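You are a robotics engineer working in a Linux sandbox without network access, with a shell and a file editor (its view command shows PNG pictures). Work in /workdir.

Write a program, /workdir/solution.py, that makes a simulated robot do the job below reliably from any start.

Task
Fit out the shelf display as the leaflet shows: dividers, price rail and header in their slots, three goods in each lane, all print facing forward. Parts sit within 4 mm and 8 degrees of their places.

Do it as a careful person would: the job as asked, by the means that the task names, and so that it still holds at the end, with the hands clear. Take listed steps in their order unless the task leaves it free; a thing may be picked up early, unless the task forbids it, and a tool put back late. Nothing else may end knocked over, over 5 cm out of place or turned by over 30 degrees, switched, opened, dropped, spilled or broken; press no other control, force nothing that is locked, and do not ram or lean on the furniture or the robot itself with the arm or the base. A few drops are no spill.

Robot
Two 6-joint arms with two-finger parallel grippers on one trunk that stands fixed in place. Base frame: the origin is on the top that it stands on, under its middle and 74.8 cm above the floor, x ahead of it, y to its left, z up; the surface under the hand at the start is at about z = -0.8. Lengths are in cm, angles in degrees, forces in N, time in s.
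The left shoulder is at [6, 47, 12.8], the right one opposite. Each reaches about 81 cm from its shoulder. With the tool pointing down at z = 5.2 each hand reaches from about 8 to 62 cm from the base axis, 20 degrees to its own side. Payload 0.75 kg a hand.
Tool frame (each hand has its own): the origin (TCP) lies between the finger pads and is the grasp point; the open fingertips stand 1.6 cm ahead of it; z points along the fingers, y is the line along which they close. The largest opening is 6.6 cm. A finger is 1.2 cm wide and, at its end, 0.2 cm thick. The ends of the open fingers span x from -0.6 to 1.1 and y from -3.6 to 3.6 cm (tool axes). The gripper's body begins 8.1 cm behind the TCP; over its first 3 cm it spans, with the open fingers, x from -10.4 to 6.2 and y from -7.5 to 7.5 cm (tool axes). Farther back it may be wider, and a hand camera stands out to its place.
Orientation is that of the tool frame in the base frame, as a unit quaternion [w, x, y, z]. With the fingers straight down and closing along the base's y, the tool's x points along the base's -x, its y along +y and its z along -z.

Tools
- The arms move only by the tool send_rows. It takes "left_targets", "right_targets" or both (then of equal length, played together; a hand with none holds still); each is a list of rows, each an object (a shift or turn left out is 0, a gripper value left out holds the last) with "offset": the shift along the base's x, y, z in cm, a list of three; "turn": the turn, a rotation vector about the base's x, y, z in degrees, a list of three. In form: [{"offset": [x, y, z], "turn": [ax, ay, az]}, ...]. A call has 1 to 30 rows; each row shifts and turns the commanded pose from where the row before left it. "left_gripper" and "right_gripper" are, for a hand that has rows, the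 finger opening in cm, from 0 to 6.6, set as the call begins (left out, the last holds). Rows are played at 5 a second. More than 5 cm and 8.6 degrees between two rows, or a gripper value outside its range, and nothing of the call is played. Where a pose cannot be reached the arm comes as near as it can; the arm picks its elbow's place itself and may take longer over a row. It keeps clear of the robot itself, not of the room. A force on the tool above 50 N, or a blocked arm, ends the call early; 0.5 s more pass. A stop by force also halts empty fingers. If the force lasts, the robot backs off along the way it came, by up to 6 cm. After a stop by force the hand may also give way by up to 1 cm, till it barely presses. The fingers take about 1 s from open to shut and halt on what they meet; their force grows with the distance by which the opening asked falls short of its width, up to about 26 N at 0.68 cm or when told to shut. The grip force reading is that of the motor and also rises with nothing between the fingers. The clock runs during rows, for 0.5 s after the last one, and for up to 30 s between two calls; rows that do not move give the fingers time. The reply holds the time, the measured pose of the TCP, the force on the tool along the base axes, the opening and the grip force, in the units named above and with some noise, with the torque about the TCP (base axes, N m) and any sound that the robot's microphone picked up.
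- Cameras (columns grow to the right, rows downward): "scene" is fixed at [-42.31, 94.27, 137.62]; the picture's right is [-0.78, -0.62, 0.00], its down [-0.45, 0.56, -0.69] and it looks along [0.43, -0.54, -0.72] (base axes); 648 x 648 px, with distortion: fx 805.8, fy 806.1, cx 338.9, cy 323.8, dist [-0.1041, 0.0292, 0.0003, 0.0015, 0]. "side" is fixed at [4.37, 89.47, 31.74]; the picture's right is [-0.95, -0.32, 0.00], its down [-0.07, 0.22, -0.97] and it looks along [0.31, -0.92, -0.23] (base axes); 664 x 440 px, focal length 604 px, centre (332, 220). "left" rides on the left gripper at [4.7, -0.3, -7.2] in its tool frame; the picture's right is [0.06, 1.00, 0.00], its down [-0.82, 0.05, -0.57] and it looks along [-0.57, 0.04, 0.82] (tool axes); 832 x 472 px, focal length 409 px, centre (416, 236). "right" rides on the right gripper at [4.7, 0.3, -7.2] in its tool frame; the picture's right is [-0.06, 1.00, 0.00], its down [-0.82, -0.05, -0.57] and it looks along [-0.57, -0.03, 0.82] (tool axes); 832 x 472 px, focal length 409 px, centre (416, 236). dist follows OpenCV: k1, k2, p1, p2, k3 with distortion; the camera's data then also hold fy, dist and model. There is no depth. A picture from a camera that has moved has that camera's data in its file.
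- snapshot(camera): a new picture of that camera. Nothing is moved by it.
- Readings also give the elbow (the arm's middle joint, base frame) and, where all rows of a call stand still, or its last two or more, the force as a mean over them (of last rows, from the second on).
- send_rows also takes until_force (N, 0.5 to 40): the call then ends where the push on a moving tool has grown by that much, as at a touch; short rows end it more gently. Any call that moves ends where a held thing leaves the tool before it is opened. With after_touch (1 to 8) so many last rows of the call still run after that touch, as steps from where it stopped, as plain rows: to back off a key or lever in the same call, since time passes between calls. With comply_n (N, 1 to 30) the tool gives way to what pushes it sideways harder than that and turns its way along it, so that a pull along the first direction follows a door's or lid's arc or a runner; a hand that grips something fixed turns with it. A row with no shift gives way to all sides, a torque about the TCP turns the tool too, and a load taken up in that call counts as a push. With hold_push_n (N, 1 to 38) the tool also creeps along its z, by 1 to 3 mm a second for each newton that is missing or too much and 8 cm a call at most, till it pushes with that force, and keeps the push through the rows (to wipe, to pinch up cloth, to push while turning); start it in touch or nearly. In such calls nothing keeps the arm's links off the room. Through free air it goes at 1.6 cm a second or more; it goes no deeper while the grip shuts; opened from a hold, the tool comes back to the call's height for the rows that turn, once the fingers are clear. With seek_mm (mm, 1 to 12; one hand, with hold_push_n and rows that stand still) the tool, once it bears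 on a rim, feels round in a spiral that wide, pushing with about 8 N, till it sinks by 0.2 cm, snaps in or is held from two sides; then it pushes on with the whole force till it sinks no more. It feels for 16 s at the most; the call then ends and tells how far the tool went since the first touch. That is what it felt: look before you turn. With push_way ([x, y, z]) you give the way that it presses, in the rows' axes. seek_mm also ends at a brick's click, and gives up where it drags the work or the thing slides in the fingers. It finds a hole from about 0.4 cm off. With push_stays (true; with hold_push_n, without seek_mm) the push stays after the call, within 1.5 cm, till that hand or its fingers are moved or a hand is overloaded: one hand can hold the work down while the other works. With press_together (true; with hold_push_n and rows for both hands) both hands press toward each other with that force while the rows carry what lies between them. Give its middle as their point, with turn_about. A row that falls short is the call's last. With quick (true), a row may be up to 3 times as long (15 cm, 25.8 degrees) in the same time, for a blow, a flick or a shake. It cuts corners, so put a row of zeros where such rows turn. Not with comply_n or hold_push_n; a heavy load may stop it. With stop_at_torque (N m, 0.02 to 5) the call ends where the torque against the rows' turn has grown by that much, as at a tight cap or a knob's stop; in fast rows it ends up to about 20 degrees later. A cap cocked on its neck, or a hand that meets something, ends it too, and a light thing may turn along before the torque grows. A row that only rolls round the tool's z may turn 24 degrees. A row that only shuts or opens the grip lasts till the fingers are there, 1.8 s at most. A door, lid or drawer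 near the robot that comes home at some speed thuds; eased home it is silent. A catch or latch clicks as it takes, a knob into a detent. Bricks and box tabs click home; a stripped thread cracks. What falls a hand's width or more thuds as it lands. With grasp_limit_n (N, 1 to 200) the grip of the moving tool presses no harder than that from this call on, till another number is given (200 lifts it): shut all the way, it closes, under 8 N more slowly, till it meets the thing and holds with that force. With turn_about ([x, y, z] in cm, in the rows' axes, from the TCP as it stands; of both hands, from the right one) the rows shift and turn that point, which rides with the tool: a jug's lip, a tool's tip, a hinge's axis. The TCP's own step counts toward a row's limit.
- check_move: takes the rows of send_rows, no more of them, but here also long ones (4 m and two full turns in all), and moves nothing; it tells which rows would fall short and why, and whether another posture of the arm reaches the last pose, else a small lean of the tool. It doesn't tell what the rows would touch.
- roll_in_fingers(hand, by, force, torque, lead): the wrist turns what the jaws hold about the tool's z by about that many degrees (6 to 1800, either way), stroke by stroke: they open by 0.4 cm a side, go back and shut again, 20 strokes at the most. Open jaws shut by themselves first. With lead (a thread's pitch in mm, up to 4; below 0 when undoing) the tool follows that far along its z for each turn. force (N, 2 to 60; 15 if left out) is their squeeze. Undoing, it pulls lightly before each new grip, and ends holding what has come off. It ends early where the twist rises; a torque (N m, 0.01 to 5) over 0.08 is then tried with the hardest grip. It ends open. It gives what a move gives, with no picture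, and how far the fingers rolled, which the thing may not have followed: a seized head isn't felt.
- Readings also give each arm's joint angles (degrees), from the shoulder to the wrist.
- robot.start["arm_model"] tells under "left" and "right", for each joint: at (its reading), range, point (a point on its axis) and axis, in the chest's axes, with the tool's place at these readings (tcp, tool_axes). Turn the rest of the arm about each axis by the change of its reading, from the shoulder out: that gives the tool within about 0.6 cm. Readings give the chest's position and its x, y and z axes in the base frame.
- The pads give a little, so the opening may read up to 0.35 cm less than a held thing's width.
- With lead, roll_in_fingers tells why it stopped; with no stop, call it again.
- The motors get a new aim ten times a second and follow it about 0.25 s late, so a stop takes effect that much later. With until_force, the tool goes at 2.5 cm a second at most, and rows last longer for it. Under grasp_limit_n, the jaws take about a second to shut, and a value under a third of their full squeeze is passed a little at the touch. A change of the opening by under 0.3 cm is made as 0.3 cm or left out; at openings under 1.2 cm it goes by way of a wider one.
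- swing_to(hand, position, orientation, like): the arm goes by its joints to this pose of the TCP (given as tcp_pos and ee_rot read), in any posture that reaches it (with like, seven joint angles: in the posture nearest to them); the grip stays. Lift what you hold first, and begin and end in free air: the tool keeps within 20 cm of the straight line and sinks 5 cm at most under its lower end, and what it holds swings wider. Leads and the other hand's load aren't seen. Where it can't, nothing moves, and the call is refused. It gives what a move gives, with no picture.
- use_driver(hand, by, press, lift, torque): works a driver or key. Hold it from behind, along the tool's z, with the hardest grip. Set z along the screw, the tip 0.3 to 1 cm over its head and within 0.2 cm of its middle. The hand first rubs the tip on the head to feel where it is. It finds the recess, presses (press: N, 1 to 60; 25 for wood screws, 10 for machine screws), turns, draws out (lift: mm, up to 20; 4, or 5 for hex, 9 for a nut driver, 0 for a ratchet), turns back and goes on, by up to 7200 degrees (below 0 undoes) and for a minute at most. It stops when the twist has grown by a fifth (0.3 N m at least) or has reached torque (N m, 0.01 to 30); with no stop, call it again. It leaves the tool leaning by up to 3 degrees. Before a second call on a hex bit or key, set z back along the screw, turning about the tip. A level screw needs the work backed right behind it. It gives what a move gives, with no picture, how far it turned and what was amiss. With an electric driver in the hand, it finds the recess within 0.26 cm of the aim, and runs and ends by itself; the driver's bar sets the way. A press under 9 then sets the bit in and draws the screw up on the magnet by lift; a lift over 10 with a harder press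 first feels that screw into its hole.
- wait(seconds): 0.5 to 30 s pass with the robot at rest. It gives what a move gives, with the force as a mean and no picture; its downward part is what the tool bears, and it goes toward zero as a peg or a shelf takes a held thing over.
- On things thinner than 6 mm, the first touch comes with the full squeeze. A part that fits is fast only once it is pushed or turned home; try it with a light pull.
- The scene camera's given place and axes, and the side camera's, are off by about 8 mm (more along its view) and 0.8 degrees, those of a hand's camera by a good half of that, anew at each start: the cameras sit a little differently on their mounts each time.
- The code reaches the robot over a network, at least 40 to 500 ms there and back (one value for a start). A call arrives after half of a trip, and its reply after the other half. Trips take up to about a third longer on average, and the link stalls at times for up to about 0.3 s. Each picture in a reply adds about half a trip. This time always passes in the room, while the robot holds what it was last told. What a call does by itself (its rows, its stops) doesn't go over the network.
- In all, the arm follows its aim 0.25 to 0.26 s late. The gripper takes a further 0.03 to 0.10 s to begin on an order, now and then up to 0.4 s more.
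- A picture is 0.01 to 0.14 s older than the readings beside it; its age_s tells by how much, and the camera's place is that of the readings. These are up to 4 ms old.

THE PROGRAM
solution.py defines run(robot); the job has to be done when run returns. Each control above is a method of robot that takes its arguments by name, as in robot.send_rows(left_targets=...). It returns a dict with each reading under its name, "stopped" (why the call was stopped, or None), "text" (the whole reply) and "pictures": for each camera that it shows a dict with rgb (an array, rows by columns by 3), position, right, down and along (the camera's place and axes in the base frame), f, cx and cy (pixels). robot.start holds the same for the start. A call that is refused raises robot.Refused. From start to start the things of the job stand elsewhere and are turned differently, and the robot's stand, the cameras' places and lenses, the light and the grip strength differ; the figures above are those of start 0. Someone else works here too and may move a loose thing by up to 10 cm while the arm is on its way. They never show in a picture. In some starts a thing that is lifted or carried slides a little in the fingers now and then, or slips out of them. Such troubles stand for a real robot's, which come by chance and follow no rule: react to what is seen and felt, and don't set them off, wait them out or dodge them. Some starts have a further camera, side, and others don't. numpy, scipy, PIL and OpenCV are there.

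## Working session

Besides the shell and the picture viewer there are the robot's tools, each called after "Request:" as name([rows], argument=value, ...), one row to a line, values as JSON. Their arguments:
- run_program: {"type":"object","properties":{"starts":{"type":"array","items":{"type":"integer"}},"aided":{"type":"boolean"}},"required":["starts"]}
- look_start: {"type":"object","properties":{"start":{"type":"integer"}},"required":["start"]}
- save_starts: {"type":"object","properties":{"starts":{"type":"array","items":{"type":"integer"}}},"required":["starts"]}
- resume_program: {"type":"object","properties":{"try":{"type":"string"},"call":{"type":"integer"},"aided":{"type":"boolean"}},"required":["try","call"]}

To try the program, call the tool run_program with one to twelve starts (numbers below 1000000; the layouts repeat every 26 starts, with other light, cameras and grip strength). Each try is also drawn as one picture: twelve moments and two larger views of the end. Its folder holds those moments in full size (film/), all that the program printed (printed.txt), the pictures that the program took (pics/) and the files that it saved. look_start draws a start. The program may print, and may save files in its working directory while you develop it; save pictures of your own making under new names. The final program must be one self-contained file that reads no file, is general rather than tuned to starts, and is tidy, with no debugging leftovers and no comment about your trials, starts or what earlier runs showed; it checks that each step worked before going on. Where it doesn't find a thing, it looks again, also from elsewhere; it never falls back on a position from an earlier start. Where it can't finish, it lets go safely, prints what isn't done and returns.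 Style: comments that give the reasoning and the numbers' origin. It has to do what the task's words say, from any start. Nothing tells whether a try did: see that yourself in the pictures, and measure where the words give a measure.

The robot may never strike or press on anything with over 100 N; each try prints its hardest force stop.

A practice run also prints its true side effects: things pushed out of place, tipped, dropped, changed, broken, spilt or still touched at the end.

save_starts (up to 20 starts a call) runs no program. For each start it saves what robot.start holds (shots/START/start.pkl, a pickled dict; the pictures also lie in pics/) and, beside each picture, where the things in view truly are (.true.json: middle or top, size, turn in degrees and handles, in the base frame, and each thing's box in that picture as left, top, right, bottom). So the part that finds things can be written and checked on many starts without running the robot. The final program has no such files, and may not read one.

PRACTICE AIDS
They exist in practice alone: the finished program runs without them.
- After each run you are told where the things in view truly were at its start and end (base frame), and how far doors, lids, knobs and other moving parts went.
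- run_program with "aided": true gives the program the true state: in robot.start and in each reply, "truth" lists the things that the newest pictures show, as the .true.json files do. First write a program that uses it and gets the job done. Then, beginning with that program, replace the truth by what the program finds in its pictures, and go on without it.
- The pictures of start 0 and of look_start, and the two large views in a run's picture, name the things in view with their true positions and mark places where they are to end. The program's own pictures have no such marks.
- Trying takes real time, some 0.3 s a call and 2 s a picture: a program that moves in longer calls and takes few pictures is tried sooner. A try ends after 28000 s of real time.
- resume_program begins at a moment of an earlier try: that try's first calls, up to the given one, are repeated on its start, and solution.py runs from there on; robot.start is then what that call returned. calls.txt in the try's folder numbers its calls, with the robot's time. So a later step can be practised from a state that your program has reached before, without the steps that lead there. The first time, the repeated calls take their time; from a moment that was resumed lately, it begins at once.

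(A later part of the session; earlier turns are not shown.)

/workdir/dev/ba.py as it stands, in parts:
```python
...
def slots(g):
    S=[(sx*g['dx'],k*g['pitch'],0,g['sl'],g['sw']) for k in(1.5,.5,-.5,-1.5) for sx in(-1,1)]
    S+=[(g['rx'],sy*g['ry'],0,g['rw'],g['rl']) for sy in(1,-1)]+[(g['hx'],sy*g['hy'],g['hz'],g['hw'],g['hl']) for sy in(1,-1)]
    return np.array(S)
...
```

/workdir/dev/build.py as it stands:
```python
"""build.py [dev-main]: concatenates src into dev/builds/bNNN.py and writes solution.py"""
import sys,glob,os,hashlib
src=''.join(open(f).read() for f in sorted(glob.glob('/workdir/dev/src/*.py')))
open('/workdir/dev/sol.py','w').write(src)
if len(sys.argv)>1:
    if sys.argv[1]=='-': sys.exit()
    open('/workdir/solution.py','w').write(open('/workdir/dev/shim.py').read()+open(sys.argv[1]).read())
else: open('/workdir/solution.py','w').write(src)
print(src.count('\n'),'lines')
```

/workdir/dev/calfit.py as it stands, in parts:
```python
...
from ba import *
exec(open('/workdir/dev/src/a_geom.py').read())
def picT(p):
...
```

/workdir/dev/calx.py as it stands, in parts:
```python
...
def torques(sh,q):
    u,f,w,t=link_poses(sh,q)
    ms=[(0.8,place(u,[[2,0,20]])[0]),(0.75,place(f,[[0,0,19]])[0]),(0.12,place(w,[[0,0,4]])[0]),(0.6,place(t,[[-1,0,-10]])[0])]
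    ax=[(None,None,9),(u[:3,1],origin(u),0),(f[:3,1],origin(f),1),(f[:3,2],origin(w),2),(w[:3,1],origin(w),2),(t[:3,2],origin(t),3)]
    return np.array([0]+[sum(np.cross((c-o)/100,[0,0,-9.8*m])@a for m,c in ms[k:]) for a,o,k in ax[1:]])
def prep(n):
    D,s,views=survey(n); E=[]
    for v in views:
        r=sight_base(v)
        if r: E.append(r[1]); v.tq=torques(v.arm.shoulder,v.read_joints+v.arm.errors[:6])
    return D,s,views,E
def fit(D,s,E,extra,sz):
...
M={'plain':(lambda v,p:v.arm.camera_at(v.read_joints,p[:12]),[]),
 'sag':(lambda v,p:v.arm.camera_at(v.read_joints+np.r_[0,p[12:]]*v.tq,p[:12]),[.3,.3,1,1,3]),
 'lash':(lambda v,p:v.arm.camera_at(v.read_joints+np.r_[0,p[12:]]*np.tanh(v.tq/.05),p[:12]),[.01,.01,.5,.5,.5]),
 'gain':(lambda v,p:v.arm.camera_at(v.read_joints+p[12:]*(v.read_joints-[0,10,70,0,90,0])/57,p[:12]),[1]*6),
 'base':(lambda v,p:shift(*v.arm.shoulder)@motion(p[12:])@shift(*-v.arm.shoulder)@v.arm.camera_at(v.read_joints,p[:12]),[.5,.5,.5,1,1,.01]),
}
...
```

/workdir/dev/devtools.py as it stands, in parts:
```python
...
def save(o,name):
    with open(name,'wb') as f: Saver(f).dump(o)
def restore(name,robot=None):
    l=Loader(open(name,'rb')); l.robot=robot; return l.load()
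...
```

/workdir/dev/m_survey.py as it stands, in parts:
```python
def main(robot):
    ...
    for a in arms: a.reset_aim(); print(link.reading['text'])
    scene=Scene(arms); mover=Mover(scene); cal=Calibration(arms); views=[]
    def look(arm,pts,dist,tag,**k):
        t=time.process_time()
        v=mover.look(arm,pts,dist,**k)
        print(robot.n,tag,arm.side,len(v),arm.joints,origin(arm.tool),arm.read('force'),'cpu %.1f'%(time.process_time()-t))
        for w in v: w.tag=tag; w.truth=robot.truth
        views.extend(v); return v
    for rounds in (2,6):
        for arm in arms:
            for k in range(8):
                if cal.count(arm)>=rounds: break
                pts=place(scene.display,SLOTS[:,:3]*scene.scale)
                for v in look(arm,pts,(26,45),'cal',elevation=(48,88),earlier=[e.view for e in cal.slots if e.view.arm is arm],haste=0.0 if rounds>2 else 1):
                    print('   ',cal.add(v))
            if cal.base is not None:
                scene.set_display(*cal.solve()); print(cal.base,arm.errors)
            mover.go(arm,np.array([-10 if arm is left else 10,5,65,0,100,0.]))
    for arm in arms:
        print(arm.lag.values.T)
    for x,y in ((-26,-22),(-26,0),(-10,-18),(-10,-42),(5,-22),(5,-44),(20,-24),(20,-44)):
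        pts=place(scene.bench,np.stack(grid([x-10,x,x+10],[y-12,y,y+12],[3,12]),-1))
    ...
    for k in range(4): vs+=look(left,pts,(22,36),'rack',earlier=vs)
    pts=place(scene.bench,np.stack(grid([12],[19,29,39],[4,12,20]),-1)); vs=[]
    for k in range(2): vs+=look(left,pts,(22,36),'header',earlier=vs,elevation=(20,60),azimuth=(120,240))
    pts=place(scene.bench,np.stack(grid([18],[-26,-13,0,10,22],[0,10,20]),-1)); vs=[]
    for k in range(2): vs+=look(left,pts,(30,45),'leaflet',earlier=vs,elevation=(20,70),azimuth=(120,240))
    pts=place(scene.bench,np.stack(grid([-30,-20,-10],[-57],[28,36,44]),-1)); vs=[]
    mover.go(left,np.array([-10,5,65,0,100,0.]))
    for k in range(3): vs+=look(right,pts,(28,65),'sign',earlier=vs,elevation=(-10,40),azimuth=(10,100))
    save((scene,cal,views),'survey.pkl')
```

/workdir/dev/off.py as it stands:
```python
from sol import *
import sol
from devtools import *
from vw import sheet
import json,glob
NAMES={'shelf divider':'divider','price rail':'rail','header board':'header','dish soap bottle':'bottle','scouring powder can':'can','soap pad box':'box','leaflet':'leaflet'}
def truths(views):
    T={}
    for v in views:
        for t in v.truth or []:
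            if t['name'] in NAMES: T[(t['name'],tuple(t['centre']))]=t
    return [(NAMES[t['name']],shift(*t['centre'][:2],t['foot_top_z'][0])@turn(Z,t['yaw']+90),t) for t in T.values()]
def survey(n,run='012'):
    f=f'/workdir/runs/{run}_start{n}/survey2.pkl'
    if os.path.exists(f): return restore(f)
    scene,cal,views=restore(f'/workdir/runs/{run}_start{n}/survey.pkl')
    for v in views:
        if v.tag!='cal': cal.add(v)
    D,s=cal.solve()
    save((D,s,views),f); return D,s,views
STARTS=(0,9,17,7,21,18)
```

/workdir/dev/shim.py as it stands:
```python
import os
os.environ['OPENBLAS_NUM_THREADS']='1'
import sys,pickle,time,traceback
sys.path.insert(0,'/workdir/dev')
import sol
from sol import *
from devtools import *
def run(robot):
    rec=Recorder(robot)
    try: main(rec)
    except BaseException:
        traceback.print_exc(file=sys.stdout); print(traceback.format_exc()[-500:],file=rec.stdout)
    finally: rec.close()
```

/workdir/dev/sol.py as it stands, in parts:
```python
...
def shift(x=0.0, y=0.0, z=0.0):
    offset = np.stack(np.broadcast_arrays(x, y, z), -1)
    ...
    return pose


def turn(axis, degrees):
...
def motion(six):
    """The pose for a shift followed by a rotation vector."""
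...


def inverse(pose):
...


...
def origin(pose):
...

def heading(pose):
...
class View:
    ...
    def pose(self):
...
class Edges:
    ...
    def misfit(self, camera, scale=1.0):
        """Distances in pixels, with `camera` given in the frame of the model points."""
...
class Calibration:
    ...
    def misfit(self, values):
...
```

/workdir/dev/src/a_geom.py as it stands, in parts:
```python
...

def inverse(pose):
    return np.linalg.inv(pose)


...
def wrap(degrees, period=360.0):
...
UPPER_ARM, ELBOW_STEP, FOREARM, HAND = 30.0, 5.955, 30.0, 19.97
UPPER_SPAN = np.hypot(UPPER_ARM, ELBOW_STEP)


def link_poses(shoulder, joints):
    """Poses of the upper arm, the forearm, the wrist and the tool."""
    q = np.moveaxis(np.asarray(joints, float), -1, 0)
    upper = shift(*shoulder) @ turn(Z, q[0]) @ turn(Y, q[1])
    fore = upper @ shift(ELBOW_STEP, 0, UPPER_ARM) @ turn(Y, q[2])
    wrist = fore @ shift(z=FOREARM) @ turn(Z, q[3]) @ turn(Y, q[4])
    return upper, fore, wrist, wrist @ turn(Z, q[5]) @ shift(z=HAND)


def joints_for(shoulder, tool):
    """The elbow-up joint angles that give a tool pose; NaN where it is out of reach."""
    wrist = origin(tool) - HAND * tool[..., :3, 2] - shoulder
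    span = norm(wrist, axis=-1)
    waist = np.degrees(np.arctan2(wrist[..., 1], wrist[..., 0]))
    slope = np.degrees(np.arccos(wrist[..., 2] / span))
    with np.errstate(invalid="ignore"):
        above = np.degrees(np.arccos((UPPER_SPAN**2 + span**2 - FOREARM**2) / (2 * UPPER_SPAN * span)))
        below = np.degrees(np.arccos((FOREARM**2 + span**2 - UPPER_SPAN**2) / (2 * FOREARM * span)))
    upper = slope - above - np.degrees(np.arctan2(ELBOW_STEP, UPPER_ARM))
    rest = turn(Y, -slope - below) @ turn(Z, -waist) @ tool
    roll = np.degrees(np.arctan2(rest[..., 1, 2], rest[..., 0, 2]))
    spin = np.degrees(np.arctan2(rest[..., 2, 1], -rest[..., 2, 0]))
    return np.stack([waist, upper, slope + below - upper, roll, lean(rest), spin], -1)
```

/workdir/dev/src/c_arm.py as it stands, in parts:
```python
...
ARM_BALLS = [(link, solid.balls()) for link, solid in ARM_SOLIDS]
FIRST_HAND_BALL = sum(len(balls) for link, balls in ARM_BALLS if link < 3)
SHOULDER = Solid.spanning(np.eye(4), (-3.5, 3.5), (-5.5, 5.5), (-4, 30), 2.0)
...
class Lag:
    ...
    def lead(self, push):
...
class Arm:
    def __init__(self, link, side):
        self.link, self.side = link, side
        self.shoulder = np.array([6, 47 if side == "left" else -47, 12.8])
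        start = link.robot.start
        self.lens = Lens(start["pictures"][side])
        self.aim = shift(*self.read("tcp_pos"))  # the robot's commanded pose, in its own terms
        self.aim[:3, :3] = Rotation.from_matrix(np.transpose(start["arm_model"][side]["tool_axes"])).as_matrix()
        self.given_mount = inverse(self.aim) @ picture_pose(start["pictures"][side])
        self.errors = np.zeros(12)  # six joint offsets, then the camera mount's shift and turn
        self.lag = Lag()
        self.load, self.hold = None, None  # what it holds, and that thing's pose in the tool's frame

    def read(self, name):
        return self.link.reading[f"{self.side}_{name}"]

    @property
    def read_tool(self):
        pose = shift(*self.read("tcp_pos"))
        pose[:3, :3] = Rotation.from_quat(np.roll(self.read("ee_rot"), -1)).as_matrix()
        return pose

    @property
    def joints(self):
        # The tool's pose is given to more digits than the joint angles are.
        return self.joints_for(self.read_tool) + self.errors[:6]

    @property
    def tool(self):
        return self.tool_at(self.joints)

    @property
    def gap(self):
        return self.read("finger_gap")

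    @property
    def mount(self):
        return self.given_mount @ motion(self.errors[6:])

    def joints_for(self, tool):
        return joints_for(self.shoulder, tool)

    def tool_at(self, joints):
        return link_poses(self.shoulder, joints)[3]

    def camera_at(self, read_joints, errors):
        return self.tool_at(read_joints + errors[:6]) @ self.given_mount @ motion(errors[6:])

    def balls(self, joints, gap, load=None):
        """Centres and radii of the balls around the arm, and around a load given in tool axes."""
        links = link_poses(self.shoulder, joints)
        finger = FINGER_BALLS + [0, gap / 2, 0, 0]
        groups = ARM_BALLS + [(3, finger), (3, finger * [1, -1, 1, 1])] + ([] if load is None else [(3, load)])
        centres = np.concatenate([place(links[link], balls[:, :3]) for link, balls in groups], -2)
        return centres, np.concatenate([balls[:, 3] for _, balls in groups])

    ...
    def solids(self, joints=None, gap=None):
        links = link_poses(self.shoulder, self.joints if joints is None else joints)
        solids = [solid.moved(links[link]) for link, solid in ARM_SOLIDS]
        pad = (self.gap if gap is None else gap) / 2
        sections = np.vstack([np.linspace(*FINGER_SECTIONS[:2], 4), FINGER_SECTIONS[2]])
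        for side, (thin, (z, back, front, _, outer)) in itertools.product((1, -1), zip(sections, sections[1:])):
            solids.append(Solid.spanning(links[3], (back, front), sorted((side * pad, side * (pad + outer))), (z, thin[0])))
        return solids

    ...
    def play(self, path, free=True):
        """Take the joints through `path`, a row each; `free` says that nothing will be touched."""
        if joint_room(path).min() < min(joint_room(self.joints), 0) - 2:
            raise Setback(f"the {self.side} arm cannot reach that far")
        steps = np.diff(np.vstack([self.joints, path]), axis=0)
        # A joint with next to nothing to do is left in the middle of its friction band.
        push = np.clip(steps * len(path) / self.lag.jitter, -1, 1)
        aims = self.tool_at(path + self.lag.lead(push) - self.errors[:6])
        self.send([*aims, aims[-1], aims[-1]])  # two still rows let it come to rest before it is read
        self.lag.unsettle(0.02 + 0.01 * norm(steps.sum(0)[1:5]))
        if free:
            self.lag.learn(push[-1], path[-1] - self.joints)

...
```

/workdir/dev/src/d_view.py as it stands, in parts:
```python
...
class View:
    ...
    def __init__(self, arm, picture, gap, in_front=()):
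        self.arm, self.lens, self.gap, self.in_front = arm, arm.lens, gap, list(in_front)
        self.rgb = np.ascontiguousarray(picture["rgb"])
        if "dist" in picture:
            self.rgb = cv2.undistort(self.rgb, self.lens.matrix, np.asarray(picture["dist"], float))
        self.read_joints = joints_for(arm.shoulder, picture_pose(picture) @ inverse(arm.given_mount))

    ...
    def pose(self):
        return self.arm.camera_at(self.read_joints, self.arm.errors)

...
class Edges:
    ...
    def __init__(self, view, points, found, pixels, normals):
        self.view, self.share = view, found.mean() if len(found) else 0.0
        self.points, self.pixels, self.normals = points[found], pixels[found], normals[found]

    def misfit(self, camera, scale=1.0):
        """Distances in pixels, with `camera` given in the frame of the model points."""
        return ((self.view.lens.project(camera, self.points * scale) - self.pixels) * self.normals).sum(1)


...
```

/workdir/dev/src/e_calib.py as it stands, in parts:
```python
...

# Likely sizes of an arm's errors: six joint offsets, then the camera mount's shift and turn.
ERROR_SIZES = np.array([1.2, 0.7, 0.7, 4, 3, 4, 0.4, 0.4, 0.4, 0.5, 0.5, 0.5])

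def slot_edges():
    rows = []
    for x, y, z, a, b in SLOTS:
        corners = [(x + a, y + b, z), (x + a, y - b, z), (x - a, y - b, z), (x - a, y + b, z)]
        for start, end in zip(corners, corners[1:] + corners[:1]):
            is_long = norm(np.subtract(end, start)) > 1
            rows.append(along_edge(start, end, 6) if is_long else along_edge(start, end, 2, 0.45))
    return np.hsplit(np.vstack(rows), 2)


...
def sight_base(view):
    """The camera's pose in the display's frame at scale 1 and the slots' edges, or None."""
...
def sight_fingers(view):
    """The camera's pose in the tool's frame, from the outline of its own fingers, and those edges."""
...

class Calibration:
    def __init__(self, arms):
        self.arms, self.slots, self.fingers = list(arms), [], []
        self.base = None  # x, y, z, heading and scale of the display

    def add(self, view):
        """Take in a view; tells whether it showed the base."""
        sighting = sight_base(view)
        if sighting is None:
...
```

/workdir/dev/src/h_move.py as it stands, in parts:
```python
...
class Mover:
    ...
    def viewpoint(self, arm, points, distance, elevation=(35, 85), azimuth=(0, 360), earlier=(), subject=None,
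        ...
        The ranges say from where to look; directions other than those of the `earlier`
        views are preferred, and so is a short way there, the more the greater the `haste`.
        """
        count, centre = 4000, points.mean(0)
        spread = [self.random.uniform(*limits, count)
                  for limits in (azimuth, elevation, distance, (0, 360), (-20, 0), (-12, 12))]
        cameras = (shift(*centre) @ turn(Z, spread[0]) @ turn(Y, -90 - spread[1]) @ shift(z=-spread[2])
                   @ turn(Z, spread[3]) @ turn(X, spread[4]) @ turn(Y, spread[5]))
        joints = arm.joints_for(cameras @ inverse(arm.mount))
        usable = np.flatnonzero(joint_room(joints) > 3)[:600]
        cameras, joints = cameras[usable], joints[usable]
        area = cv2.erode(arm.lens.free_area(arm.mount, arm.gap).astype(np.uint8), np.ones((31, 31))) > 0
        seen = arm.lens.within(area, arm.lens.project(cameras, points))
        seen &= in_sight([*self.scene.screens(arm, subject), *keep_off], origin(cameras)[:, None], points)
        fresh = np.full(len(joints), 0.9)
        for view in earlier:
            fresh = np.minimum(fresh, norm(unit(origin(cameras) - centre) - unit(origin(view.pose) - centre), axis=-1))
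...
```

```bash
cd /workdir/dev && cat > calx2.py <<'EOF'
from calx import *
def full(v,p,idx):
    g=np.zeros(60); g[idx]=p[12:]
    q=v.read_joints+p[:6]+g[36:42]*v.tq+g[42:48]*(v.read_joints-[0,10,70,0,90,0])/57+g[48:54]*np.tanh(v.tq/.05); m=lambda k: motion(g[6*k:6*k+6])
    T=shift(*v.arm.shoulder)@m(0)@turn(Z,q[0])@m(1)@turn(Y,q[1])@shift(ELBOW_STEP,0,UPPER_ARM)@m(2)@turn(Y,q[2])@shift(z=FOREARM)@m(3)@turn(Z,q[3])@m(4)@turn(Y,q[4])@m(5)@turn(Z,q[5])@shift(z=HAND)
    C=T@v.arm.given_mount@motion(p[6:12]); C[:3,:2]*=1+g[54]/100
    return C
SZ=np.r_[[.4,.4,.4,.7,.7,.7]*6,[.01,.3,.3,1,1,3],[.5]*6,[.3]*6,[1]*6]
B=[0,1,2,3,4]
sets={'plain':[],'base':B,'tilt':[3,4],'pos':[0,1,2],'b+len':B+[14,20],'b+sag':B+[37,38,39,40,41],'b+gain':B+list(range(42,48)),'b+lash':B+[51,52,53],'b+f':B+[54],'b+dh':B+[6,7,9,14,15,17,18,20,21,24,25,27,30,33]}
for n in map(int,sys.argv[1:]):
    D,s,views,E=prep(n)
    floor=sum(least_squares(lambda x:np.arcsinh(e.misfit(inverse(D)@e.view.pose@motion(x),s)/.4),np.zeros(6)).cost for e in E)
    print(n,len(E),'floor',round(floor))
    for k,idx in sets.items():
        f,per=fit(D,s,E,lambda v,p:full(v,p,idx),SZ[idx]); x=f.x
        print(' ',k,round(f.cost-floor),x[:5],*(x[5:].reshape(2,-1)[:,12:] if k!='b+dh' else []))
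EOF
python calx2.py 0 21 17 > /tmp/a & python calx2.py 9 7 18 > /tmp/b; wait; cat /tmp/a /tmp/b
```

```text
0 16 floor 347
  plain 373 [34.18  1.05  0.83  2.69  1.01] [] []
  base 74 [34.1   1.16  0.9   2.76  1.01] [-0.14 -0.11  0.04  0.54  0.06] [ 0.14  0.11 -0.04  0.27  0.63]
  tilt 101 [34.1   1.09  0.83  2.57  1.02] [0.42 0.03] [0.3  0.61]
  pos 369 [34.17  1.14  0.87  2.87  1.01] [-0.13 -0.02 -0.05] [0.14 0.02 0.05]
  b+len 56 [34.03  1.12  0.93  2.74  1.01] [-0.14 -0.2   0.02  0.57  0.03  0.01 -0.08] [ 0.14  0.2  -0.02  0.27  0.64 -0.12 -0.07]
  b+sag 47 [34.04  1.19  0.94  2.81  1.01] [-0.14 -0.12  0.03  0.47 -0.01  0.03  0.09  0.35 -0.02 -0.89] [ 0.14  0.12 -0.03  0.25  0.65  0.01 -0.09  0.04 -0.   -0.24]
  b+gain 39 [34.05  1.2   0.93  2.8   1.01] [-0.13 -0.12  0.02  0.44 -0.05 -0.02  0.09 -0.04 -0.19 -0.05 -0.  ] [ 0.14  0.12 -0.02  0.25  0.68 -0.08 -0.07 -0.12 -0.    0.02 -0.02]
  b+lash 71 [34.07  1.17  0.93  2.77  1.01] [-0.14 -0.1   0.01  0.52  0.03  0.   -0.01 -0.06] [ 0.14  0.1  -0.01  0.26  0.64  0.   -0.01  0.01]
  b+f 72 [34.1   1.16  0.9   2.76  1.01] [-0.14 -0.11  0.04  0.55  0.08 -0.1 ] [ 0.14  0.11 -0.04  0.28  0.62  0.07]
  b+dh 21 [33.99  1.14  0.96  2.81  1.01]
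21 14 floor 576
  plain 109 [37.4  -5.82  1.01 -4.94  1.04] [] []
  base 71 [37.38 -5.83  1.04 -4.88  1.04] [ 0.    0.11 -0.03 -0.22 -0.11] [ 0.   -0.11  0.03  0.02 -0.13]
  tilt 95 [37.43 -5.82  1.07 -4.9   1.04] [-0.16 -0.06] [-0.   -0.21]
  pos 83 [37.36 -5.82  0.98 -4.9   1.04] [ 0.    0.12 -0.01] [ 0.   -0.12  0.01]
  b+len 63 [37.46 -5.81  1.02 -4.86  1.04] [ 0.01  0.23 -0.03 -0.21 -0.11  0.08  0.05] [-0.   -0.23  0.03 -0.04 -0.12  0.16  0.04]
  b+sag 27 [37.41 -5.83  0.98 -4.88  1.04] [ 0.    0.13 -0.05 -0.22 -0.06  0.   -0.15  0.06  0.46 -1.84] [ 0.   -0.13  0.05  0.11 -0.16  0.   -0.07  0.11  0.34 -2.63]
  b+gain 34 [37.29 -5.89  1.18 -4.9   1.04] [-0.01  0.03 -0.04 -0.13 -0.04 -0.16 -0.31 -0.33 -0.01 -0.17 -0.02] [ 0.01 -0.03  0.04  0.02 -0.11 -0.04  0.06 -0.16 -0.01 -0.08  0.  ]
  b+lash 37 [37.39 -5.82  0.99 -4.83  1.04] [ 0.01  0.17 -0.07 -0.13 -0.1  -0.01  0.57 -0.11] [-0.   -0.17  0.07  0.07 -0.12  0.    0.04 -0.1 ]
  b+f 70 [37.38 -5.83  1.04 -4.88  1.04] [ 0.    0.11 -0.02 -0.2  -0.1  -0.08] [ 0.   -0.11  0.02  0.02 -0.13 -0.09]
  b+dh 13 [37.59 -5.86  1.1  -4.89  1.04]
17 16 floor 397
  plain 220 [ 32.3  -11.93   1.54 -12.97   0.96] [] []
  base 134 [ 32.2  -12.06   1.42 -12.97   0.96] [ 0.11  0.09 -0.03 -0.22 -0.45] [-0.11 -0.1   0.03 -0.22  0.04]
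  tilt 152 [ 32.3  -11.97   1.39 -12.91   0.96] [-0.1 -0.3] [-0.25  0.03]
  pos 194 [ 32.19 -12.02   1.44 -13.01   0.96] [0.12 0.1  0.1 ] [-0.11 -0.1  -0.1 ]
  b+len 128 [ 32.15 -12.05   1.45 -12.98   0.96] [ 0.11  0.01 -0.01 -0.22 -0.45 -0.06 -0.04] [-0.11 -0.02  0.01 -0.22  0.06 -0.04 -0.12]
  b+sag 105 [ 32.22 -12.08   1.44 -13.05   0.96] [ 0.11  0.04 -0.01 -0.3  -0.44  0.01  0.07  0.12 -0.01  0.38] [-0.11 -0.05  0.01 -0.18  0.05  0.03  0.29  0.08 -0.15  0.64]
  b+gain 72 [ 32.2  -12.15   1.52 -13.07   0.96] [ 0.09  0.01  0.1  -0.28 -0.42 -0.03  0.05  0.04 -0.06 -0.02  0.  ] [-0.09 -0.01 -0.1  -0.13  0.03  0.22  0.2   0.03  0.01  0.16 -0.01]
  b+lash 120 [ 32.26 -12.06   1.41 -12.98   0.96] [ 0.11  0.07 -0.02 -0.25 -0.41  0.01  0.11  0.  ] [-0.11 -0.07  0.02 -0.25  0.07 -0.03 -0.   -0.13]
  b+f 132 [ 32.2  -12.05   1.42 -12.97   0.96] [ 0.11  0.09 -0.02 -0.21 -0.44 -0.06] [-0.11 -0.09  0.02 -0.21  0.04  0.14]
  b+dh 16 [ 32.2  -12.     1.43 -12.96   0.96]
9 17 floor 551
  plain 565 [33.72  0.11  1.32  4.17  1.01] [] []
  base 136 [33.73  0.04  1.48  3.99  1.02] [ 0.17  0.16 -0.06 -0.26 -0.2 ] [-0.16 -0.16  0.07 -0.11 -0.77]
  tilt 206 [33.79  0.12  1.51  4.21  1.01] [-0.18 -0.24] [-0.14 -0.83]
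  pos 428 [33.66  0.06  1.26  3.94  1.02] [ 0.16  0.22 -0.11] [-0.15 -0.22  0.11]
  b+len 130 [33.71  0.01  1.5   3.97  1.01] [ 0.16  0.11 -0.08 -0.31 -0.27 -0.03  0.03] [-0.16 -0.11  0.08 -0.1  -0.76 -0.07 -0.04]
  b+sag 73 [33.72  0.09  1.42  4.11  1.02] [ 0.17  0.16 -0.05 -0.25 -0.4   0.02 -0.02  0.42 -0.14  1.58] [-0.16 -0.16  0.05 -0.1  -0.74  0.02 -0.08  0.04 -0.02  0.9 ]
  b+gain 57 [33.7   0.12  1.42  4.05  1.02] [ 0.18  0.15 -0.06 -0.17 -0.2   0.19  0.4   0.17 -0.1   0.07  0.04] [-0.17 -0.15  0.06 -0.05 -0.76  0.02  0.14  0.01 -0.08 -0.02  0.02]
  b+lash 106 [33.75  0.05  1.45  4.01  1.02] [ 0.17  0.19 -0.07 -0.16 -0.24  0.02 -0.04  0.11] [-0.16 -0.19  0.07 -0.09 -0.77  0.02 -0.01  0.04]
  b+f 135 [33.73  0.04  1.48  3.99  1.02] [ 0.17  0.16 -0.06 -0.27 -0.2   0.02] [-0.16 -0.16  0.06 -0.09 -0.78  0.08]
  b+dh 14 [33.59  0.08  1.32  4.07  1.01]
7 16 floor 395
  plain 200 [29.39 -0.35  1.52 14.14  0.98] [] []
  base 94 [29.29 -0.36  1.4  14.16  0.98] [ 0.08  0.03 -0.04  0.13  0.62] [-0.08 -0.03  0.04 -0.19  0.03]
  tilt 97 [29.31 -0.33  1.41 14.26  0.98] [0.16 0.62] [-0.18 -0.01]
  pos 195 [29.38 -0.38  1.51 14.05  0.98] [ 0.08  0.02 -0.07] [-0.07 -0.02  0.07]
  b+len 79 [29.31 -0.4   1.42 14.13  0.98] [ 0.08  0.04 -0.06 -0.02  0.53  0.01  0.1 ] [-0.08 -0.04  0.06 -0.18  0.04 -0.02 -0.01]
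  b+sag 33 [29.28 -0.39  1.5  14.15  0.98] [ 0.08  0.04 -0.06  0.1   0.65 -0.02  0.   -0.14 -0.04 -3.56] [-0.08 -0.04  0.06 -0.21 -0.01  0.01  0.06 -0.07 -0.29  0.27]
  b+gain 41 [29.3  -0.31  1.44 14.15  0.98] [ 0.1   0.02 -0.05 -0.02  0.57  0.07 -0.09 -0.07 -0.04 -0.06 -0.  ] [-0.09 -0.02  0.05 -0.14 -0.08 -0.11 -0.01  0.02 -0.03  0.04 -0.  ]
  b+lash 41 [29.3  -0.38  1.47 14.19  0.98] [ 0.08  0.   -0.06  0.09  0.63  0.    0.09 -0.19] [-0.08 -0.    0.06 -0.19 -0.01  0.02 -0.05 -0.06]
  b+f 92 [29.29 -0.37  1.4  14.16  0.98] [ 0.08  0.03 -0.04  0.11  0.62  0.1 ] [-0.08 -0.03  0.04 -0.19  0.01 -0.05]
  b+dh 12 [29.22 -0.43  1.58 14.09  0.98]
18 18 floor 181
  plain 164 [36.65  2.38  1.46  8.37  0.95] [] []
  base 95 [36.66  2.34  1.42  8.3   0.95] [ 0.09  0.06  0.02 -0.03 -0.06] [-0.08 -0.06 -0.02 -0.07 -0.21]
  tilt 116 [36.68  2.39  1.44  8.4   0.95] [ 0.02 -0.09] [-0.14 -0.21]
  pos 125 [36.62  2.34  1.41  8.27  0.95] [0.09 0.08 0.02] [-0.08 -0.08 -0.02]
  b+len 90 [36.57  2.34  1.45  8.3   0.95] [ 0.09 -0.07  0.01 -0.05 -0.08 -0.11 -0.07] [-0.08  0.07 -0.01 -0.07 -0.21 -0.08 -0.1 ]
  b+sag 64 [36.69  2.31  1.42  8.27  0.95] [ 0.09  0.1   0.03 -0.05 -0.13 -0.03  0.03 -0.12 -0.09 -0.42] [-0.08 -0.1  -0.03 -0.11 -0.18 -0.01 -0.03 -0.12 -0.07  1.75]
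  b+gain 67 [36.66  2.29  1.45  8.27  0.95] [ 0.08  0.03  0.03 -0.09 -0.11 -0.   -0.18 -0.05  0.04 -0.03  0.01] [-0.08 -0.03 -0.03 -0.05 -0.2   0.06  0.02 -0.05 -0.01 -0.02 -0.01]
  b+lash 66 [36.64  2.36  1.41  8.31  0.95] [ 0.09  0.08 -0.04  0.03 -0.03 -0.02 -0.02 -0.04] [-0.09 -0.08  0.04 -0.05 -0.24  0.01 -0.01  0.12]
  b+f 90 [36.66  2.35  1.43  8.3   0.95] [ 0.09  0.07  0.01 -0.05 -0.08  0.15] [-0.08 -0.07 -0.01 -0.04 -0.22  0.12]
  b+dh 17 [36.63  2.36  1.43  8.31  0.95]
```

```bash
cd /workdir/dev && python - <<'EOF'
s=open('m_survey.py').read()
s=s[:s.index("    for arm in arms:\n        print(arm.lag")]
s=s.replace("for rounds in (2,6)","for rounds in (2,30)").replace("for k in range(8)","for k in range(40)").replace("look(arm,pts,(26,45),'cal',elevation=(48,88)","look(arm,pts,(20,50),'cal',elevation=(35 if rounds>2 else 48,88)").replace("earlier=[e.view for e in cal.slots if e.view.arm is arm]","earlier=[e.view for e in cal.slots if e.view.arm is arm][-5:]")
s+="    save((scene,cal,views),'survey.pkl')\n"
open('m_cal.py','w').write(s)
EOF
python build.py m_cal.py
```

```text
876 lines
```

Request:
run_program(starts=[9,17], aided=true)

```text
start 9: the program ran to its end; ended at 557 s after 175 calls; force stops 0; side effects: none; picture: runs/013_start9/film.png
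truly, at the start (base frame, cm): shelf divider middle [26.4, 34.6, 3.5], turned 3.0 degrees; shelf divider middle [26.6, 30.5, 3.5], turned 3.0 degrees; shelf divider middle [26.8, 26.5, 3.5], turned 3.0 degrees; shelf divider middle [27.0, 22.4, 3.5], turned 3.0 degrees; price rail middle [39.2, 29.2, 2.4], turned -87.0 degrees; header board middle [44.1, 29.5, 10.6], turned -87.0 degrees; dish soap bottle middle [28.3, -43.7, 7.1], turned -178.0 degrees; dish soap bottle middle [47.3, -31.7, 7.1], turned -159.0 degrees; dish soap bottle middle [17.7, -6.7, 7.1], turned 32.0 degrees; scouring powder can middle [21.2, -35.9, 6.0], turned -148.0 degrees; scouring powder can middle [39.6, -36.4, 6.0], turned -163.0 degrees; scouring powder can middle [44.7, -47.8, 6.0], turned -103.0 degrees; soap pad box middle [26.6, -23.8, 4.9], turned 74.0 degrees; soap pad box middle [34.5, -18.1, 4.9], turned 130.0 degrees; soap pad box middle [44.4, -22.4, 4.9], turned -145.0 degrees; leaflet middle [60.5, -3.8, 12.9], turned -88.0 degrees
truly, at the end (base frame, cm): shelf divider middle [26.4, 34.6, 3.5], turned 3.0 degrees; shelf divider middle [26.6, 30.5, 3.5], turned 3.0 degrees; shelf divider middle [26.8, 26.5, 3.5], turned 3.0 degrees; shelf divider middle [27.0, 22.4, 3.5], turned 3.0 degrees; price rail middle [39.2, 29.2, 2.4], turned -87.0 degrees; header board middle [44.1, 29.5, 10.6], turned -87.0 degrees; dish soap bottle middle [28.3, -43.7, 7.1], turned -178.0 degrees; dish soap bottle middle [47.3, -31.7, 7.1], turned -159.0 degrees; dish soap bottle middle [17.7, -6.7, 7.1], turned 32.0 degrees; scouring powder can middle [21.2, -35.9, 6.0], turned -148.0 degrees; scouring powder can middle [39.6, -36.4, 6.0], turned -163.0 degrees; scouring powder can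 middle [44.7, -47.8, 6.0], turned -103.0 degrees; soap pad box middle [26.6, -23.8, 4.9], turned 74.0 degrees; soap pad box middle [34.5, -18.1, 4.9], turned 130.0 degrees; soap pad box middle [44.4, -22.4, 4.9], turned -145.0 degrees

start 17: the program ran to its end; ended at 594 s after 186 calls; force stops 0; side effects: none; picture: runs/013_start17/film.png
truly, at the start (base frame, cm): shelf divider middle [34.6, 23.2, 3.2], turned -13.0 degrees; shelf divider middle [33.7, 19.5, 3.2], turned -13.0 degrees; shelf divider middle [32.9, 15.7, 3.2], turned -13.0 degrees; shelf divider middle [32.0, 12.0, 3.2], turned -13.0 degrees; price rail middle [45.7, 14.7, 2.2], turned -103.0 degrees; header board middle [50.2, 13.7, 10.0], turned -103.0 degrees; dish soap bottle middle [17.5, -14.2, 6.7], turned 96.0 degrees; dish soap bottle middle [27.1, -32.8, 6.7], turned -134.0 degrees; dish soap bottle middle [-2.1, -18.2, 6.7], turned -157.0 degrees; scouring powder can middle [17.9, -22.4, 5.6], turned 163.0 degrees; scouring powder can middle [12.3, -58.7, 5.6], turned 131.0 degrees; scouring powder can middle [-4.6, -28.3, 5.6], turned 60.0 degrees; soap pad box middle [20.3, 0.2, 4.6], turned 67.0 degrees; soap pad box middle [47.0, -41.2, 4.6], turned -75.0 degrees; soap pad box middle [38.5, -58.3, 4.6], turned 85.0 degrees; leaflet middle [57.5, -16.2, 13.0], turned -103.0 degrees
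truly, at the end (base frame, cm): shelf divider middle [34.6, 23.2, 3.2], turned -13.0 degrees; shelf divider middle [33.7, 19.5, 3.2], turned -13.0 degrees; shelf divider middle [32.9, 15.7, 3.2], turned -13.0 degrees; shelf divider middle [32.0, 12.0, 3.2], turned -13.0 degrees; price rail middle [45.7, 14.7, 2.2], turned -103.0 degrees; header board middle [50.2, 13.7, 10.0], turned -103.0 degrees; dish soap bottle middle [17.5, -14.2, 6.7], turned 96.0 degrees; dish soap bottle middle [27.1, -32.8, 6.7], turned -134.0 degrees; dish soap bottle middle [-2.1, -18.2, 6.7], turned -157.0 degrees; scouring powder can middle [17.9, -22.4, 5.6], turned 163.0 degrees; scouring powder can middle [12.3, -58.7, 5.6], turned 131.0 degrees; scouring powder can middle [-4.6, -28.3, 5.6], turned 60.0 degrees; soap pad box middle [20.3, 0.2, 4.6], turned 67.0 degrees; soap pad box middle [47.0, -41.2, 4.6], turned -75.0 degrees; soap pad box middle [38.5, -58.3, 4.6], turned 85.0 degrees; leaflet middle [57.5, -16.2, 13.0], turned -103.0 degrees
```

```bash
cd /workdir/dev && rm -rf ../runs/013*/pics && cat > calx3.py <<'EOF'
from calx import *
def mo(six):
    T=np.eye(4); T[:3,:3]=cv2.Rodrigues(np.radians(six[3:]))[0]; T[:3,3]=six[:3]; return T
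def full(a,Q,TQ,p,idx):
    g=np.zeros(72); g[idx]=p[12:]
    q=Q+p[:6]+g[36:42]*TQ+g[42:48]*(Q-[0,10,70,0,90,0])/57+g[48:54]*np.tanh(TQ/.05)+g[54:60]*np.sin(np.radians(Q))+g[60:66]*np.cos(np.radians(Q)); m=lambda k: mo(g[6*k:6*k+6])
    T=shift(*a.shoulder)@m(0)@turn(Z,q[:,0])@m(1)@turn(Y,q[:,1])@shift(ELBOW_STEP,0,UPPER_ARM)@m(2)@turn(Y,q[:,2])@shift(z=FOREARM)@m(3)@turn(Z,q[:,3])@m(4)@turn(Y,q[:,4])@m(5)@turn(Z,q[:,5])@shift(z=HAND)
    return T@a.given_mount@mo(p[6:12])
SZ=np.r_[[.3,.3,.3,.5,.5,.5],[.1,.1,.1,.2,.2,.2]*5,[.01,.3,.3,1,1,3],[.3]*6,[.3]*6,[.3]*12]
B=[0,1,2,3,4]; DH=[6,7,9,14,15,17,18,20,21,24,25,27,30,33]; SAG=[37,38,39,40,41]; ECC=list(range(54,66)); LASH=[51,52,53]
ANG=[9,15,17,21,27,33]; POS=[6,7,14,18,20,24,25,30]
sets={'plain':[],'base':B,'b+sag':B+SAG,'b+gain':B+list(range(42,48)),'b+ecc':B+ECC,'b+lash':B+LASH,'b+ang':B+ANG,'b+pos':B+POS,'b+dh':B+DH,'b+dh+sag':B+DH+SAG,'b+dh+ecc':B+DH+ECC,'b+dh+lash':B+DH+LASH}
n=int(sys.argv[1])
scene,cal,views=restore(f'/workdir/runs/013_start{n}/survey.pkl'); D,s=scene.display,scene.scale; arms=cal.arms
data={a:[] for a in arms}
for e in cal.slots:
    v=e.view; C=inverse(D)@v.pose; C[:3,3]/=s
    f=least_squares(lambda x:np.arcsinh(e.misfit(C@motion(x))/.4),np.zeros(6))
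    data[v.arm].append((v.read_joints,torques(v.arm.shoulder,v.read_joints),C@motion(f.x),np.linalg.cholesky(f.jac.T@f.jac).T))
data={a:[np.array(c) for c in zip(*d)] for a,d in data.items()}
def diffs(x,idx):
    P=inverse(shift(*x[:3])@turn(Z,x[3])); o=[]
    for a,p in zip(arms,x[5:].reshape(2,-1)):
        Q,TQ,C,W=data[a]; M=P@full(a,Q,TQ,p,idx); M[:,:3,3]/=x[4]; d=inverse(C)@M
        o.append((np.c_[origin(d),Rotation.from_matrix(d[:,:3,:3]).as_rotvec(degrees=True)],origin(M@inverse(C))))
    return o
def fit(idx,use):
    def res(x):
        return np.concatenate([np.einsum('nab,nb->na',data[a][3],d[0])[use].ravel() for a,d in zip(arms,diffs(x,idx))]+[np.r_[p[:6]/ERROR_SIZES[:6],(p[6:12]-a.errors[6:])/[.03,.03,.03,.2,.2,.2],p[12:]/SZ[idx]] for a,p in zip(arms,x[5:].reshape(2,-1))])
    return least_squares(res,np.r_[origin(D),heading(D),s,np.ravel([np.r_[a.errors,np.zeros(len(idx))] for a in arms])],x_scale='jac',max_nfev=20)
for k,idx in sets.items():
    f=fit(idx,np.arange(30)>=0); err=[]
    for r in range(3):
        use=np.arange(30)%3==r; err+=[d[1][~use] for d in diffs(fit(idx,use).x,idx)]
    print(n,k,round(f.cost),f.x[:5],'held-out mm',10*np.sqrt((np.vstack(err)**2).mean(0)))
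    if k=='b+dh+sag': print(f.x[5:].reshape(2,-1))
EOF
python calx3.py 9 > /tmp/a & python calx3.py 17 > /tmp/b; wait; cat /tmp/a /tmp/b
```

```text
9 plain 5807 [33.86 -0.01  1.31  4.15  1.01] held-out mm [0.45 0.63 0.62]
9 base 3971 [33.76  0.01  1.41  4.09  1.02] held-out mm [0.47 0.63 0.52]
9 b+sag 2515 [33.69  0.06  1.49  4.13  1.01] held-out mm [0.56 0.67 0.65]
9 b+gain 2249 [33.76  0.14  1.38  4.14  1.02] held-out mm [0.52 0.59 0.69]
9 b+ecc 1790 [33.77  0.15  1.41  4.13  1.02] held-out mm [0.75 0.68 0.66]
9 b+lash 3542 [33.76 -0.01  1.42  4.11  1.01] held-out mm [0.87 0.79 0.72]
9 b+ang 1944 [33.79 -0.01  1.43  4.02  1.02] held-out mm [0.46 0.62 0.78]
9 b+pos 2193 [33.58  0.04  1.41  4.11  1.01] held-out mm [0.57 0.5  0.63]
9 b+dh 1145 [33.63  0.07  1.4   4.09  1.01] held-out mm [0.45 0.52 0.66]
9 b+dh+sag 738 [33.67  0.07  1.35  4.05  1.01] held-out mm [0.51 0.58 0.64]
[[ 1.35 -0.49  0.58 -2.56  2.33 -1.25 -0.36  0.39 -0.16  0.16  0.39  0.31  0.09 -0.04  0.09 -0.15 -0.13  0.14  0.05  0.07 -0.19 -0.02  0.15  0.27  0.03 -0.03 -0.1  -0.01  0.09  0.12  0.03  0.06
  -0.08 -0.05  0.2  -1.73]
 [ 0.98  0.81  0.1  -0.53 -2.37 -2.09  0.06  0.05 -0.14  0.07 -0.48  0.59 -0.09  0.04 -0.09 -0.02 -0.71 -0.07  0.05 -0.04 -0.08 -0.06 -0.11  0.11 -0.04 -0.08 -0.05  0.06  0.06  0.06 -0.01 -0.01
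  -0.02 -0.03  0.   -0.49]]
9 b+dh+ecc 579 [33.75  0.16  1.39  4.09  1.02] held-out mm [0.54 0.61 0.65]
9 b+dh+lash 948 [33.63  0.06  1.38  4.08  1.01] held-out mm [0.64 0.5  0.67]
17 plain 1624 [ 32.35 -11.91   1.42 -12.81   0.96] held-out mm [0.34 0.37 0.71]
17 base 800 [ 32.29 -12.04   1.4  -12.92   0.96] held-out mm [0.35 0.3  0.44]
17 b+sag 788 [ 32.29 -12.03   1.39 -12.92   0.96] held-out mm [0.43 0.39 0.5 ]
17 b+gain 701 [ 32.3  -12.07   1.39 -12.95   0.96] held-out mm [0.39 0.37 0.44]
17 b+ecc 632 [ 32.31 -12.07   1.38 -12.94   0.96] held-out mm [0.66 0.39 0.4 ]
17 b+lash 769 [ 32.3  -12.04   1.4  -12.93   0.96] held-out mm [1.92 1.15 0.99]
17 b+ang 666 [ 32.29 -12.04   1.39 -12.92   0.96] held-out mm [0.53 0.36 0.39]
17 b+pos 523 [ 32.24 -12.01   1.43 -12.95   0.96] held-out mm [0.37 0.3  0.41]
17 b+dh 446 [ 32.25 -12.03   1.42 -12.95   0.96] held-out mm [0.53 0.53 0.52]
17 b+dh+sag 404 [ 32.23 -12.01   1.4  -12.95   0.96] held-out mm [0.64 0.59 0.69]
[[ 1.01  0.74 -0.51 -3.4   0.05  0.75 -0.24  0.16 -0.13  0.33 -0.2  -0.39  0.06 -0.04  0.03 -0.15 -0.36 -0.16  0.1  -0.03 -0.   -0.03  0.05  0.05 -0.04 -0.06 -0.04 -0.    0.03  0.04  0.   -0.02
   0.03 -0.05  0.02  0.19]
 [ 0.54  0.07 -0.37 -1.92 -0.33 -0.09  0.22 -0.27 -1.43  0.11  0.25  0.33 -0.06  0.04 -0.03 -0.12  0.11 -0.04  0.08  0.02 -0.04 -0.03 -0.02 -0.01 -0.04 -0.01 -0.02  0.05 -0.01  0.01 -0.04 -0.01
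   0.01 -0.01 -0.01  0.84]]
17 b+dh+ecc 375 [ 32.24 -12.05   1.42 -12.95   0.96] held-out mm [0.71 0.51 0.78]
17 b+dh+lash 410 [ 32.25 -12.     1.39 -12.94   0.96] held-out mm [0.67 0.56 0.56]
```

```bash
cd /workdir/dev && python - <<'EOF'
p='src/a_geom.py'; s=open(p).read()
old=s[s.index('def link_poses'):s.index('def joints_for')]
new='''def link_poses(seats, joints):
    """Poses of the upper arm, the forearm and the tool, given each joint's seat on the link before it."""
    pose, links = np.eye(4), []
    for seat, axis, angle in zip(seats, JOINT_AXES, np.moveaxis(joints, -1, 0)):
        pose = pose @ seat @ turn(axis, angle)
        links.append(pose)
    return links[1], links[2], pose @ shift(z=HAND)


'''
s=s.replace(old,new).replace('''UPPER_SPAN = np.hypot(UPPER_ARM, ELBOW_STEP)
''','''UPPER_SPAN = np.hypot(UPPER_ARM, ELBOW_STEP)
JOINT_AXES = (Z, Y, Y, Z, Y, Z)
''').replace('''def joints_for(shoulder, tool):
    """The elbow-up joint angles that give a tool pose; NaN where it is out of reach."""''','''def drawn_joints(shoulder, tool):
    """The elbow-up joint angles for a tool pose of the arm as drawn; NaN where it is out of reach."""''')
s=s.replace('''def inverse(pose):''','''def difference(first, second):
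    """The shift and rotation vector that take `first` to `second`, in the axes of `first`."""
    step = inverse(first) @ second
    return np.concatenate([origin(step), Rotation.from_matrix(step[..., :3, :3]).as_rotvec(degrees=True)], -1)


def inverse(pose):''')
open(p,'w').write(s)

p='src/c_arm.py'; s=open(p).read()
s=s.replace("              (3, (","              (2, (").replace("if link < 3","if link < 2").replace("[(3, finger), (3, finger","[(2, finger), (2, finger").replace("[(3, load)]","[(2, load)]").replace("links[3]","links[2]")
s=s.replace('''        self.errors = np.zeros(12)  # six joint offsets, then the camera mount's shift and turn
''','''        self.drawn = np.array([shift(*self.shoulder), shift(), shift(ELBOW_STEP, 0, UPPER_ARM), shift(z=FOREARM),
                               shift(), shift(), self.given_mount])
        self.assume(np.zeros((7, 6)))
''')
old=s[s.index("    @property\n    def joints(self)"):s.index("    def balls(self")]
new='''    @property
    def joints(self):
        # The tool's pose is given to more digits than the joint angles are.
        return drawn_joints(self.shoulder, self.read_tool)

    @property
    def tool(self):
        return self.tool_at(self.joints)

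    @property
    def gap(self):
        return self.read("finger_gap")

    def assume(self, flaws):
        """Take the seats of the six joints and the camera to be off by these shifts and turns."""
        self.flaws = flaws
        *self.seats, self.mount = self.drawn @ [motion(flaw) for flaw in flaws]

    def tool_at(self, joints):
        return link_poses(self.seats, joints)[2]

    def joints_for(self, tool, passes=2):
        """The joint readings at which the tool truly has this pose."""
        drawn = drawn_joints(self.shoulder, tool)
        joints = drawn - self.flaws[range(6), JOINT_AXES]
        for _ in range(passes):
            joints += wrap(drawn - drawn_joints(self.shoulder, self.tool_at(joints)))
        return joints

'''
s=s.replace(old,new).replace("link_poses(self.shoulder,","link_poses(self.seats,")
s=s.replace("aims = self.tool_at(path + self.lag.lead(push) - self.errors[:6])","aims = link_poses(self.drawn, path + self.lag.lead(push))[2]")
open(p,'w').write(s)

p='src/d_view.py'; s=open(p).read()
s=s.replace("self.read_joints = joints_for(","self.joints = drawn_joints(").replace("self.arm.camera_at(self.read_joints, self.arm.errors)","self.arm.tool_at(self.joints) @ self.arm.mount")
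s=s.replace('''    def misfit(self, camera, scale=1.0):''','''    def misfit(self, camera):''').replace("self.points * scale","self.points")
open(p,'w').write(s)
p='src/h_move.py'; s=open(p).read()
s=s.replace("arm.joints_for(cameras @ inverse(arm.mount))","arm.joints_for(cameras @ inverse(arm.mount), passes=0)")
open(p,'w').write(s)

p='src/e_calib.py'; s=open(p).read()
old=s[s.index("# Likely sizes"):s.index("def slot_edges")]
s=s.replace(old,'''# How far the seats of an arm's joints and camera are likely to be off, in cm and degrees.
FLAW_SIZES = np.repeat([(0.25, 0.45), *[(0.06, 0.15)] * 5, (0.5, 0.5)], 3, axis=1)
FLAW_SIZES[range(6), JOINT_AXES] = 1.2, 0.7, 0.7, 4, 3, 4


''')
old=s[s.index("class Calibration"):]
s=s.replace(old,'''def condensed(camera, edges):
    """A sighting as joints, camera pose, and 6 x 7 weights that give the edges' misfit for a step from that pose."""
    misfit = edges.misfit(camera)
    slopes = np.array([edges.misfit(camera @ motion(step)) - misfit for step in 1e-3 * np.eye(6)]).T / 1e-3
    # Edges are good to half a pixel; stray ones count for little.
    weights = np.c_[slopes, misfit] / (0.5 + 2 * misfit**2)[:, None]
    return edges.view.joints, camera, np.linalg.qr(weights, mode="r")[:6]


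class Calibration:
    def __init__(self, arms):
        self.slots, self.fingers = {arm: [] for arm in arms}, {arm: [] for arm in arms}
        self.base = None  # x, y, z, heading and scale of the display

    def add(self, view):
        """Take in a view; tells whether it showed the base."""
        mount, edges = sight_fingers(view)
        if edges.share > 0.7 and np.median(np.abs(edges.misfit(mount))) < 0.6:
            self.fingers[view.arm].append(condensed(mount, edges))
        sighting = sight_base(view)
        if sighting is not None:
            self.slots[view.arm].append(condensed(*sighting))
            if self.base is None:
                pose = view.pose @ inverse(sighting[0])
                self.base = np.r_[origin(pose), heading(pose), 1.0]
        return sighting is not None

    def misfit(self, values):
        """Take the base and the arms to be as `values` says, and tell how badly that fits."""
        def weighed(weights, seen, expected):
            steps = np.pad(difference(seen, expected), ((0, 0), (0, 1)), constant_values=1)
            return 3 * np.arcsinh(np.einsum("nab,nb->na", weights, steps).ravel() / 3)

        self.base = values[:5]
        parts = [[(values[4] - 1) / 0.08]]
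        for arm, flaws in zip(self.slots, values[5:].reshape(-1, 7, 6)):
            arm.assume(flaws)
            parts.append((flaws / FLAW_SIZES).ravel())
            if self.slots[arm]:
                joints, seen, weights = map(np.array, zip(*self.slots[arm]))
                cameras = inverse(shift(*values[:3]) @ turn(Z, values[3])) @ arm.tool_at(joints) @ arm.mount
                cameras[:, :3, 3] /= values[4]
                parts.append(weighed(weights, seen, cameras))
            if self.fingers[arm]:
                _, seen, weights = map(np.array, zip(*self.fingers[arm]))
                # The outline's own error is the same in every view, so together they count as one.
                parts.append(weighed(weights, seen, arm.mount) / np.sqrt(len(seen)))
        return np.concatenate(parts)

    def solve(self):
        """Bring the arms' models up to date; gives the display's pose and scale."""
        start = np.r_[self.base, np.ravel([arm.flaws for arm in self.slots])]
        self.misfit(least_squares(self.misfit, start, x_scale="jac", ftol=1e-3, max_nfev=60).x)
        return shift(*self.base[:3]) @ turn(Z, self.base[3]), self.base[4]
''')
open(p,'w').write(s)
p='off.py'; s=open(p).read()
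old=s[s.index("    for v in views:\n        if v.tag"):s.index("    save((D")]
s=s.replace(old,'''    for a in cal.arms:
        a.drawn=np.array([shift(*a.shoulder), shift(), shift(ELBOW_STEP, 0, UPPER_ARM), shift(z=FOREARM), shift(), shift(), a.given_mount]); a.assume(np.zeros((7,6)))
    for v in views: v.joints=v.read_joints
    cal=Calibration(cal.arms)
    for i,v in enumerate(views):
        cal.add(v)
        if i in(1,3): cal.solve()
    t=time.time(); D,s=cal.solve(); print('solve',time.time()-t,cal.base,[len(x) for x in cal.fingers.values()],[(a.flaws[6],a.errors[6:]) for a in cal.slots])
''')
open(p,'w').write(s)
EOF
python build.py -; rm ../runs/012*/survey2.pkl; python -c "
from off import *
for n in STARTS: survey(n)"
```

```text
solve 0.9880192279815674 [34.06  1.27  1.02  2.98  1.02] [14, 22] [(array([ 0.42, -0.6 ,  0.1 , -0.12, -1.95,  2.21]), array([ 0.07, -0.61,  0.11, -0.05, -0.33,  0.36])), (array([ 0.47, -0.04,  0.43, -0.48,  0.35, -0.17]), array([ 0.55, -0.02,  0.43, -0.41, -0.05,  0.45]))]
solve 0.8881869316101074 [33.74 -0.04  1.34  3.8   1.02] [14, 22] [(array([-0.35,  0.43, -0.21,  0.26,  0.45,  0.22]), array([-0.34,  0.43, -0.22,  0.22,  0.36,  0.28])), (array([ 0.02,  0.03, -0.2 ,  0.04, -0.14,  0.31]), array([ 0.08,  0.01, -0.18, -0.03, -0.49,  0.45]))]
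solve 0.7518200874328613 [ 32.17 -12.12   1.35 -12.92   0.96] [14, 21] [(array([-0.18,  0.16, -0.17,  0.29, -0.45, -0.35]), array([-0.24,  0.16, -0.17,  0.27, -0.12, -0.35])), (array([ 0.23, -0.29, -1.49,  0.04,  0.27,  0.28]), array([ 0.22, -0.29, -1.49,  0.07,  0.28,  0.28]))]
solve 0.8672621250152588 [29.44 -0.45  1.37 14.03  0.98] [14, 22] [(array([ 0.11, -0.05, -0.  , -0.29,  1.13, -1.8 ]), array([ 0.36, -0.05,  0.01, -0.23, -0.02, -0.3 ])), (array([-0.14, -0.17,  0.3 ,  0.01, -0.5 ,  0.36]), array([-0.18, -0.18,  0.31, -0.03, -0.31,  0.25]))]
solve 1.126347541809082 [37.31 -5.76  1.22 -4.89  1.04] [13, 20] [(array([0.15, 0.16, 0.05, 0.11, 0.47, 0.5 ]), array([0.13, 0.15, 0.05, 0.05, 0.58, 0.53])), (array([-0.5 ,  0.16,  0.47,  0.22,  1.49, -1.44]), array([-0.25,  0.15,  0.46,  0.18,  0.25, -0.03]))]
solve 0.8543081283569336 [36.73  2.34  1.43  8.22  0.95] [14, 22] [(array([-0.09,  0.09, -0.05,  0.02,  0.06, -0.29]), array([-0.09,  0.09, -0.04,  0.05,  0.09, -0.28])), (array([ 0.43, -0.23, -0.65, -0.61,  0.23,  0.48]), array([ 0.44, -0.23, -0.65, -0.56,  0.16,  0.51]))]
```

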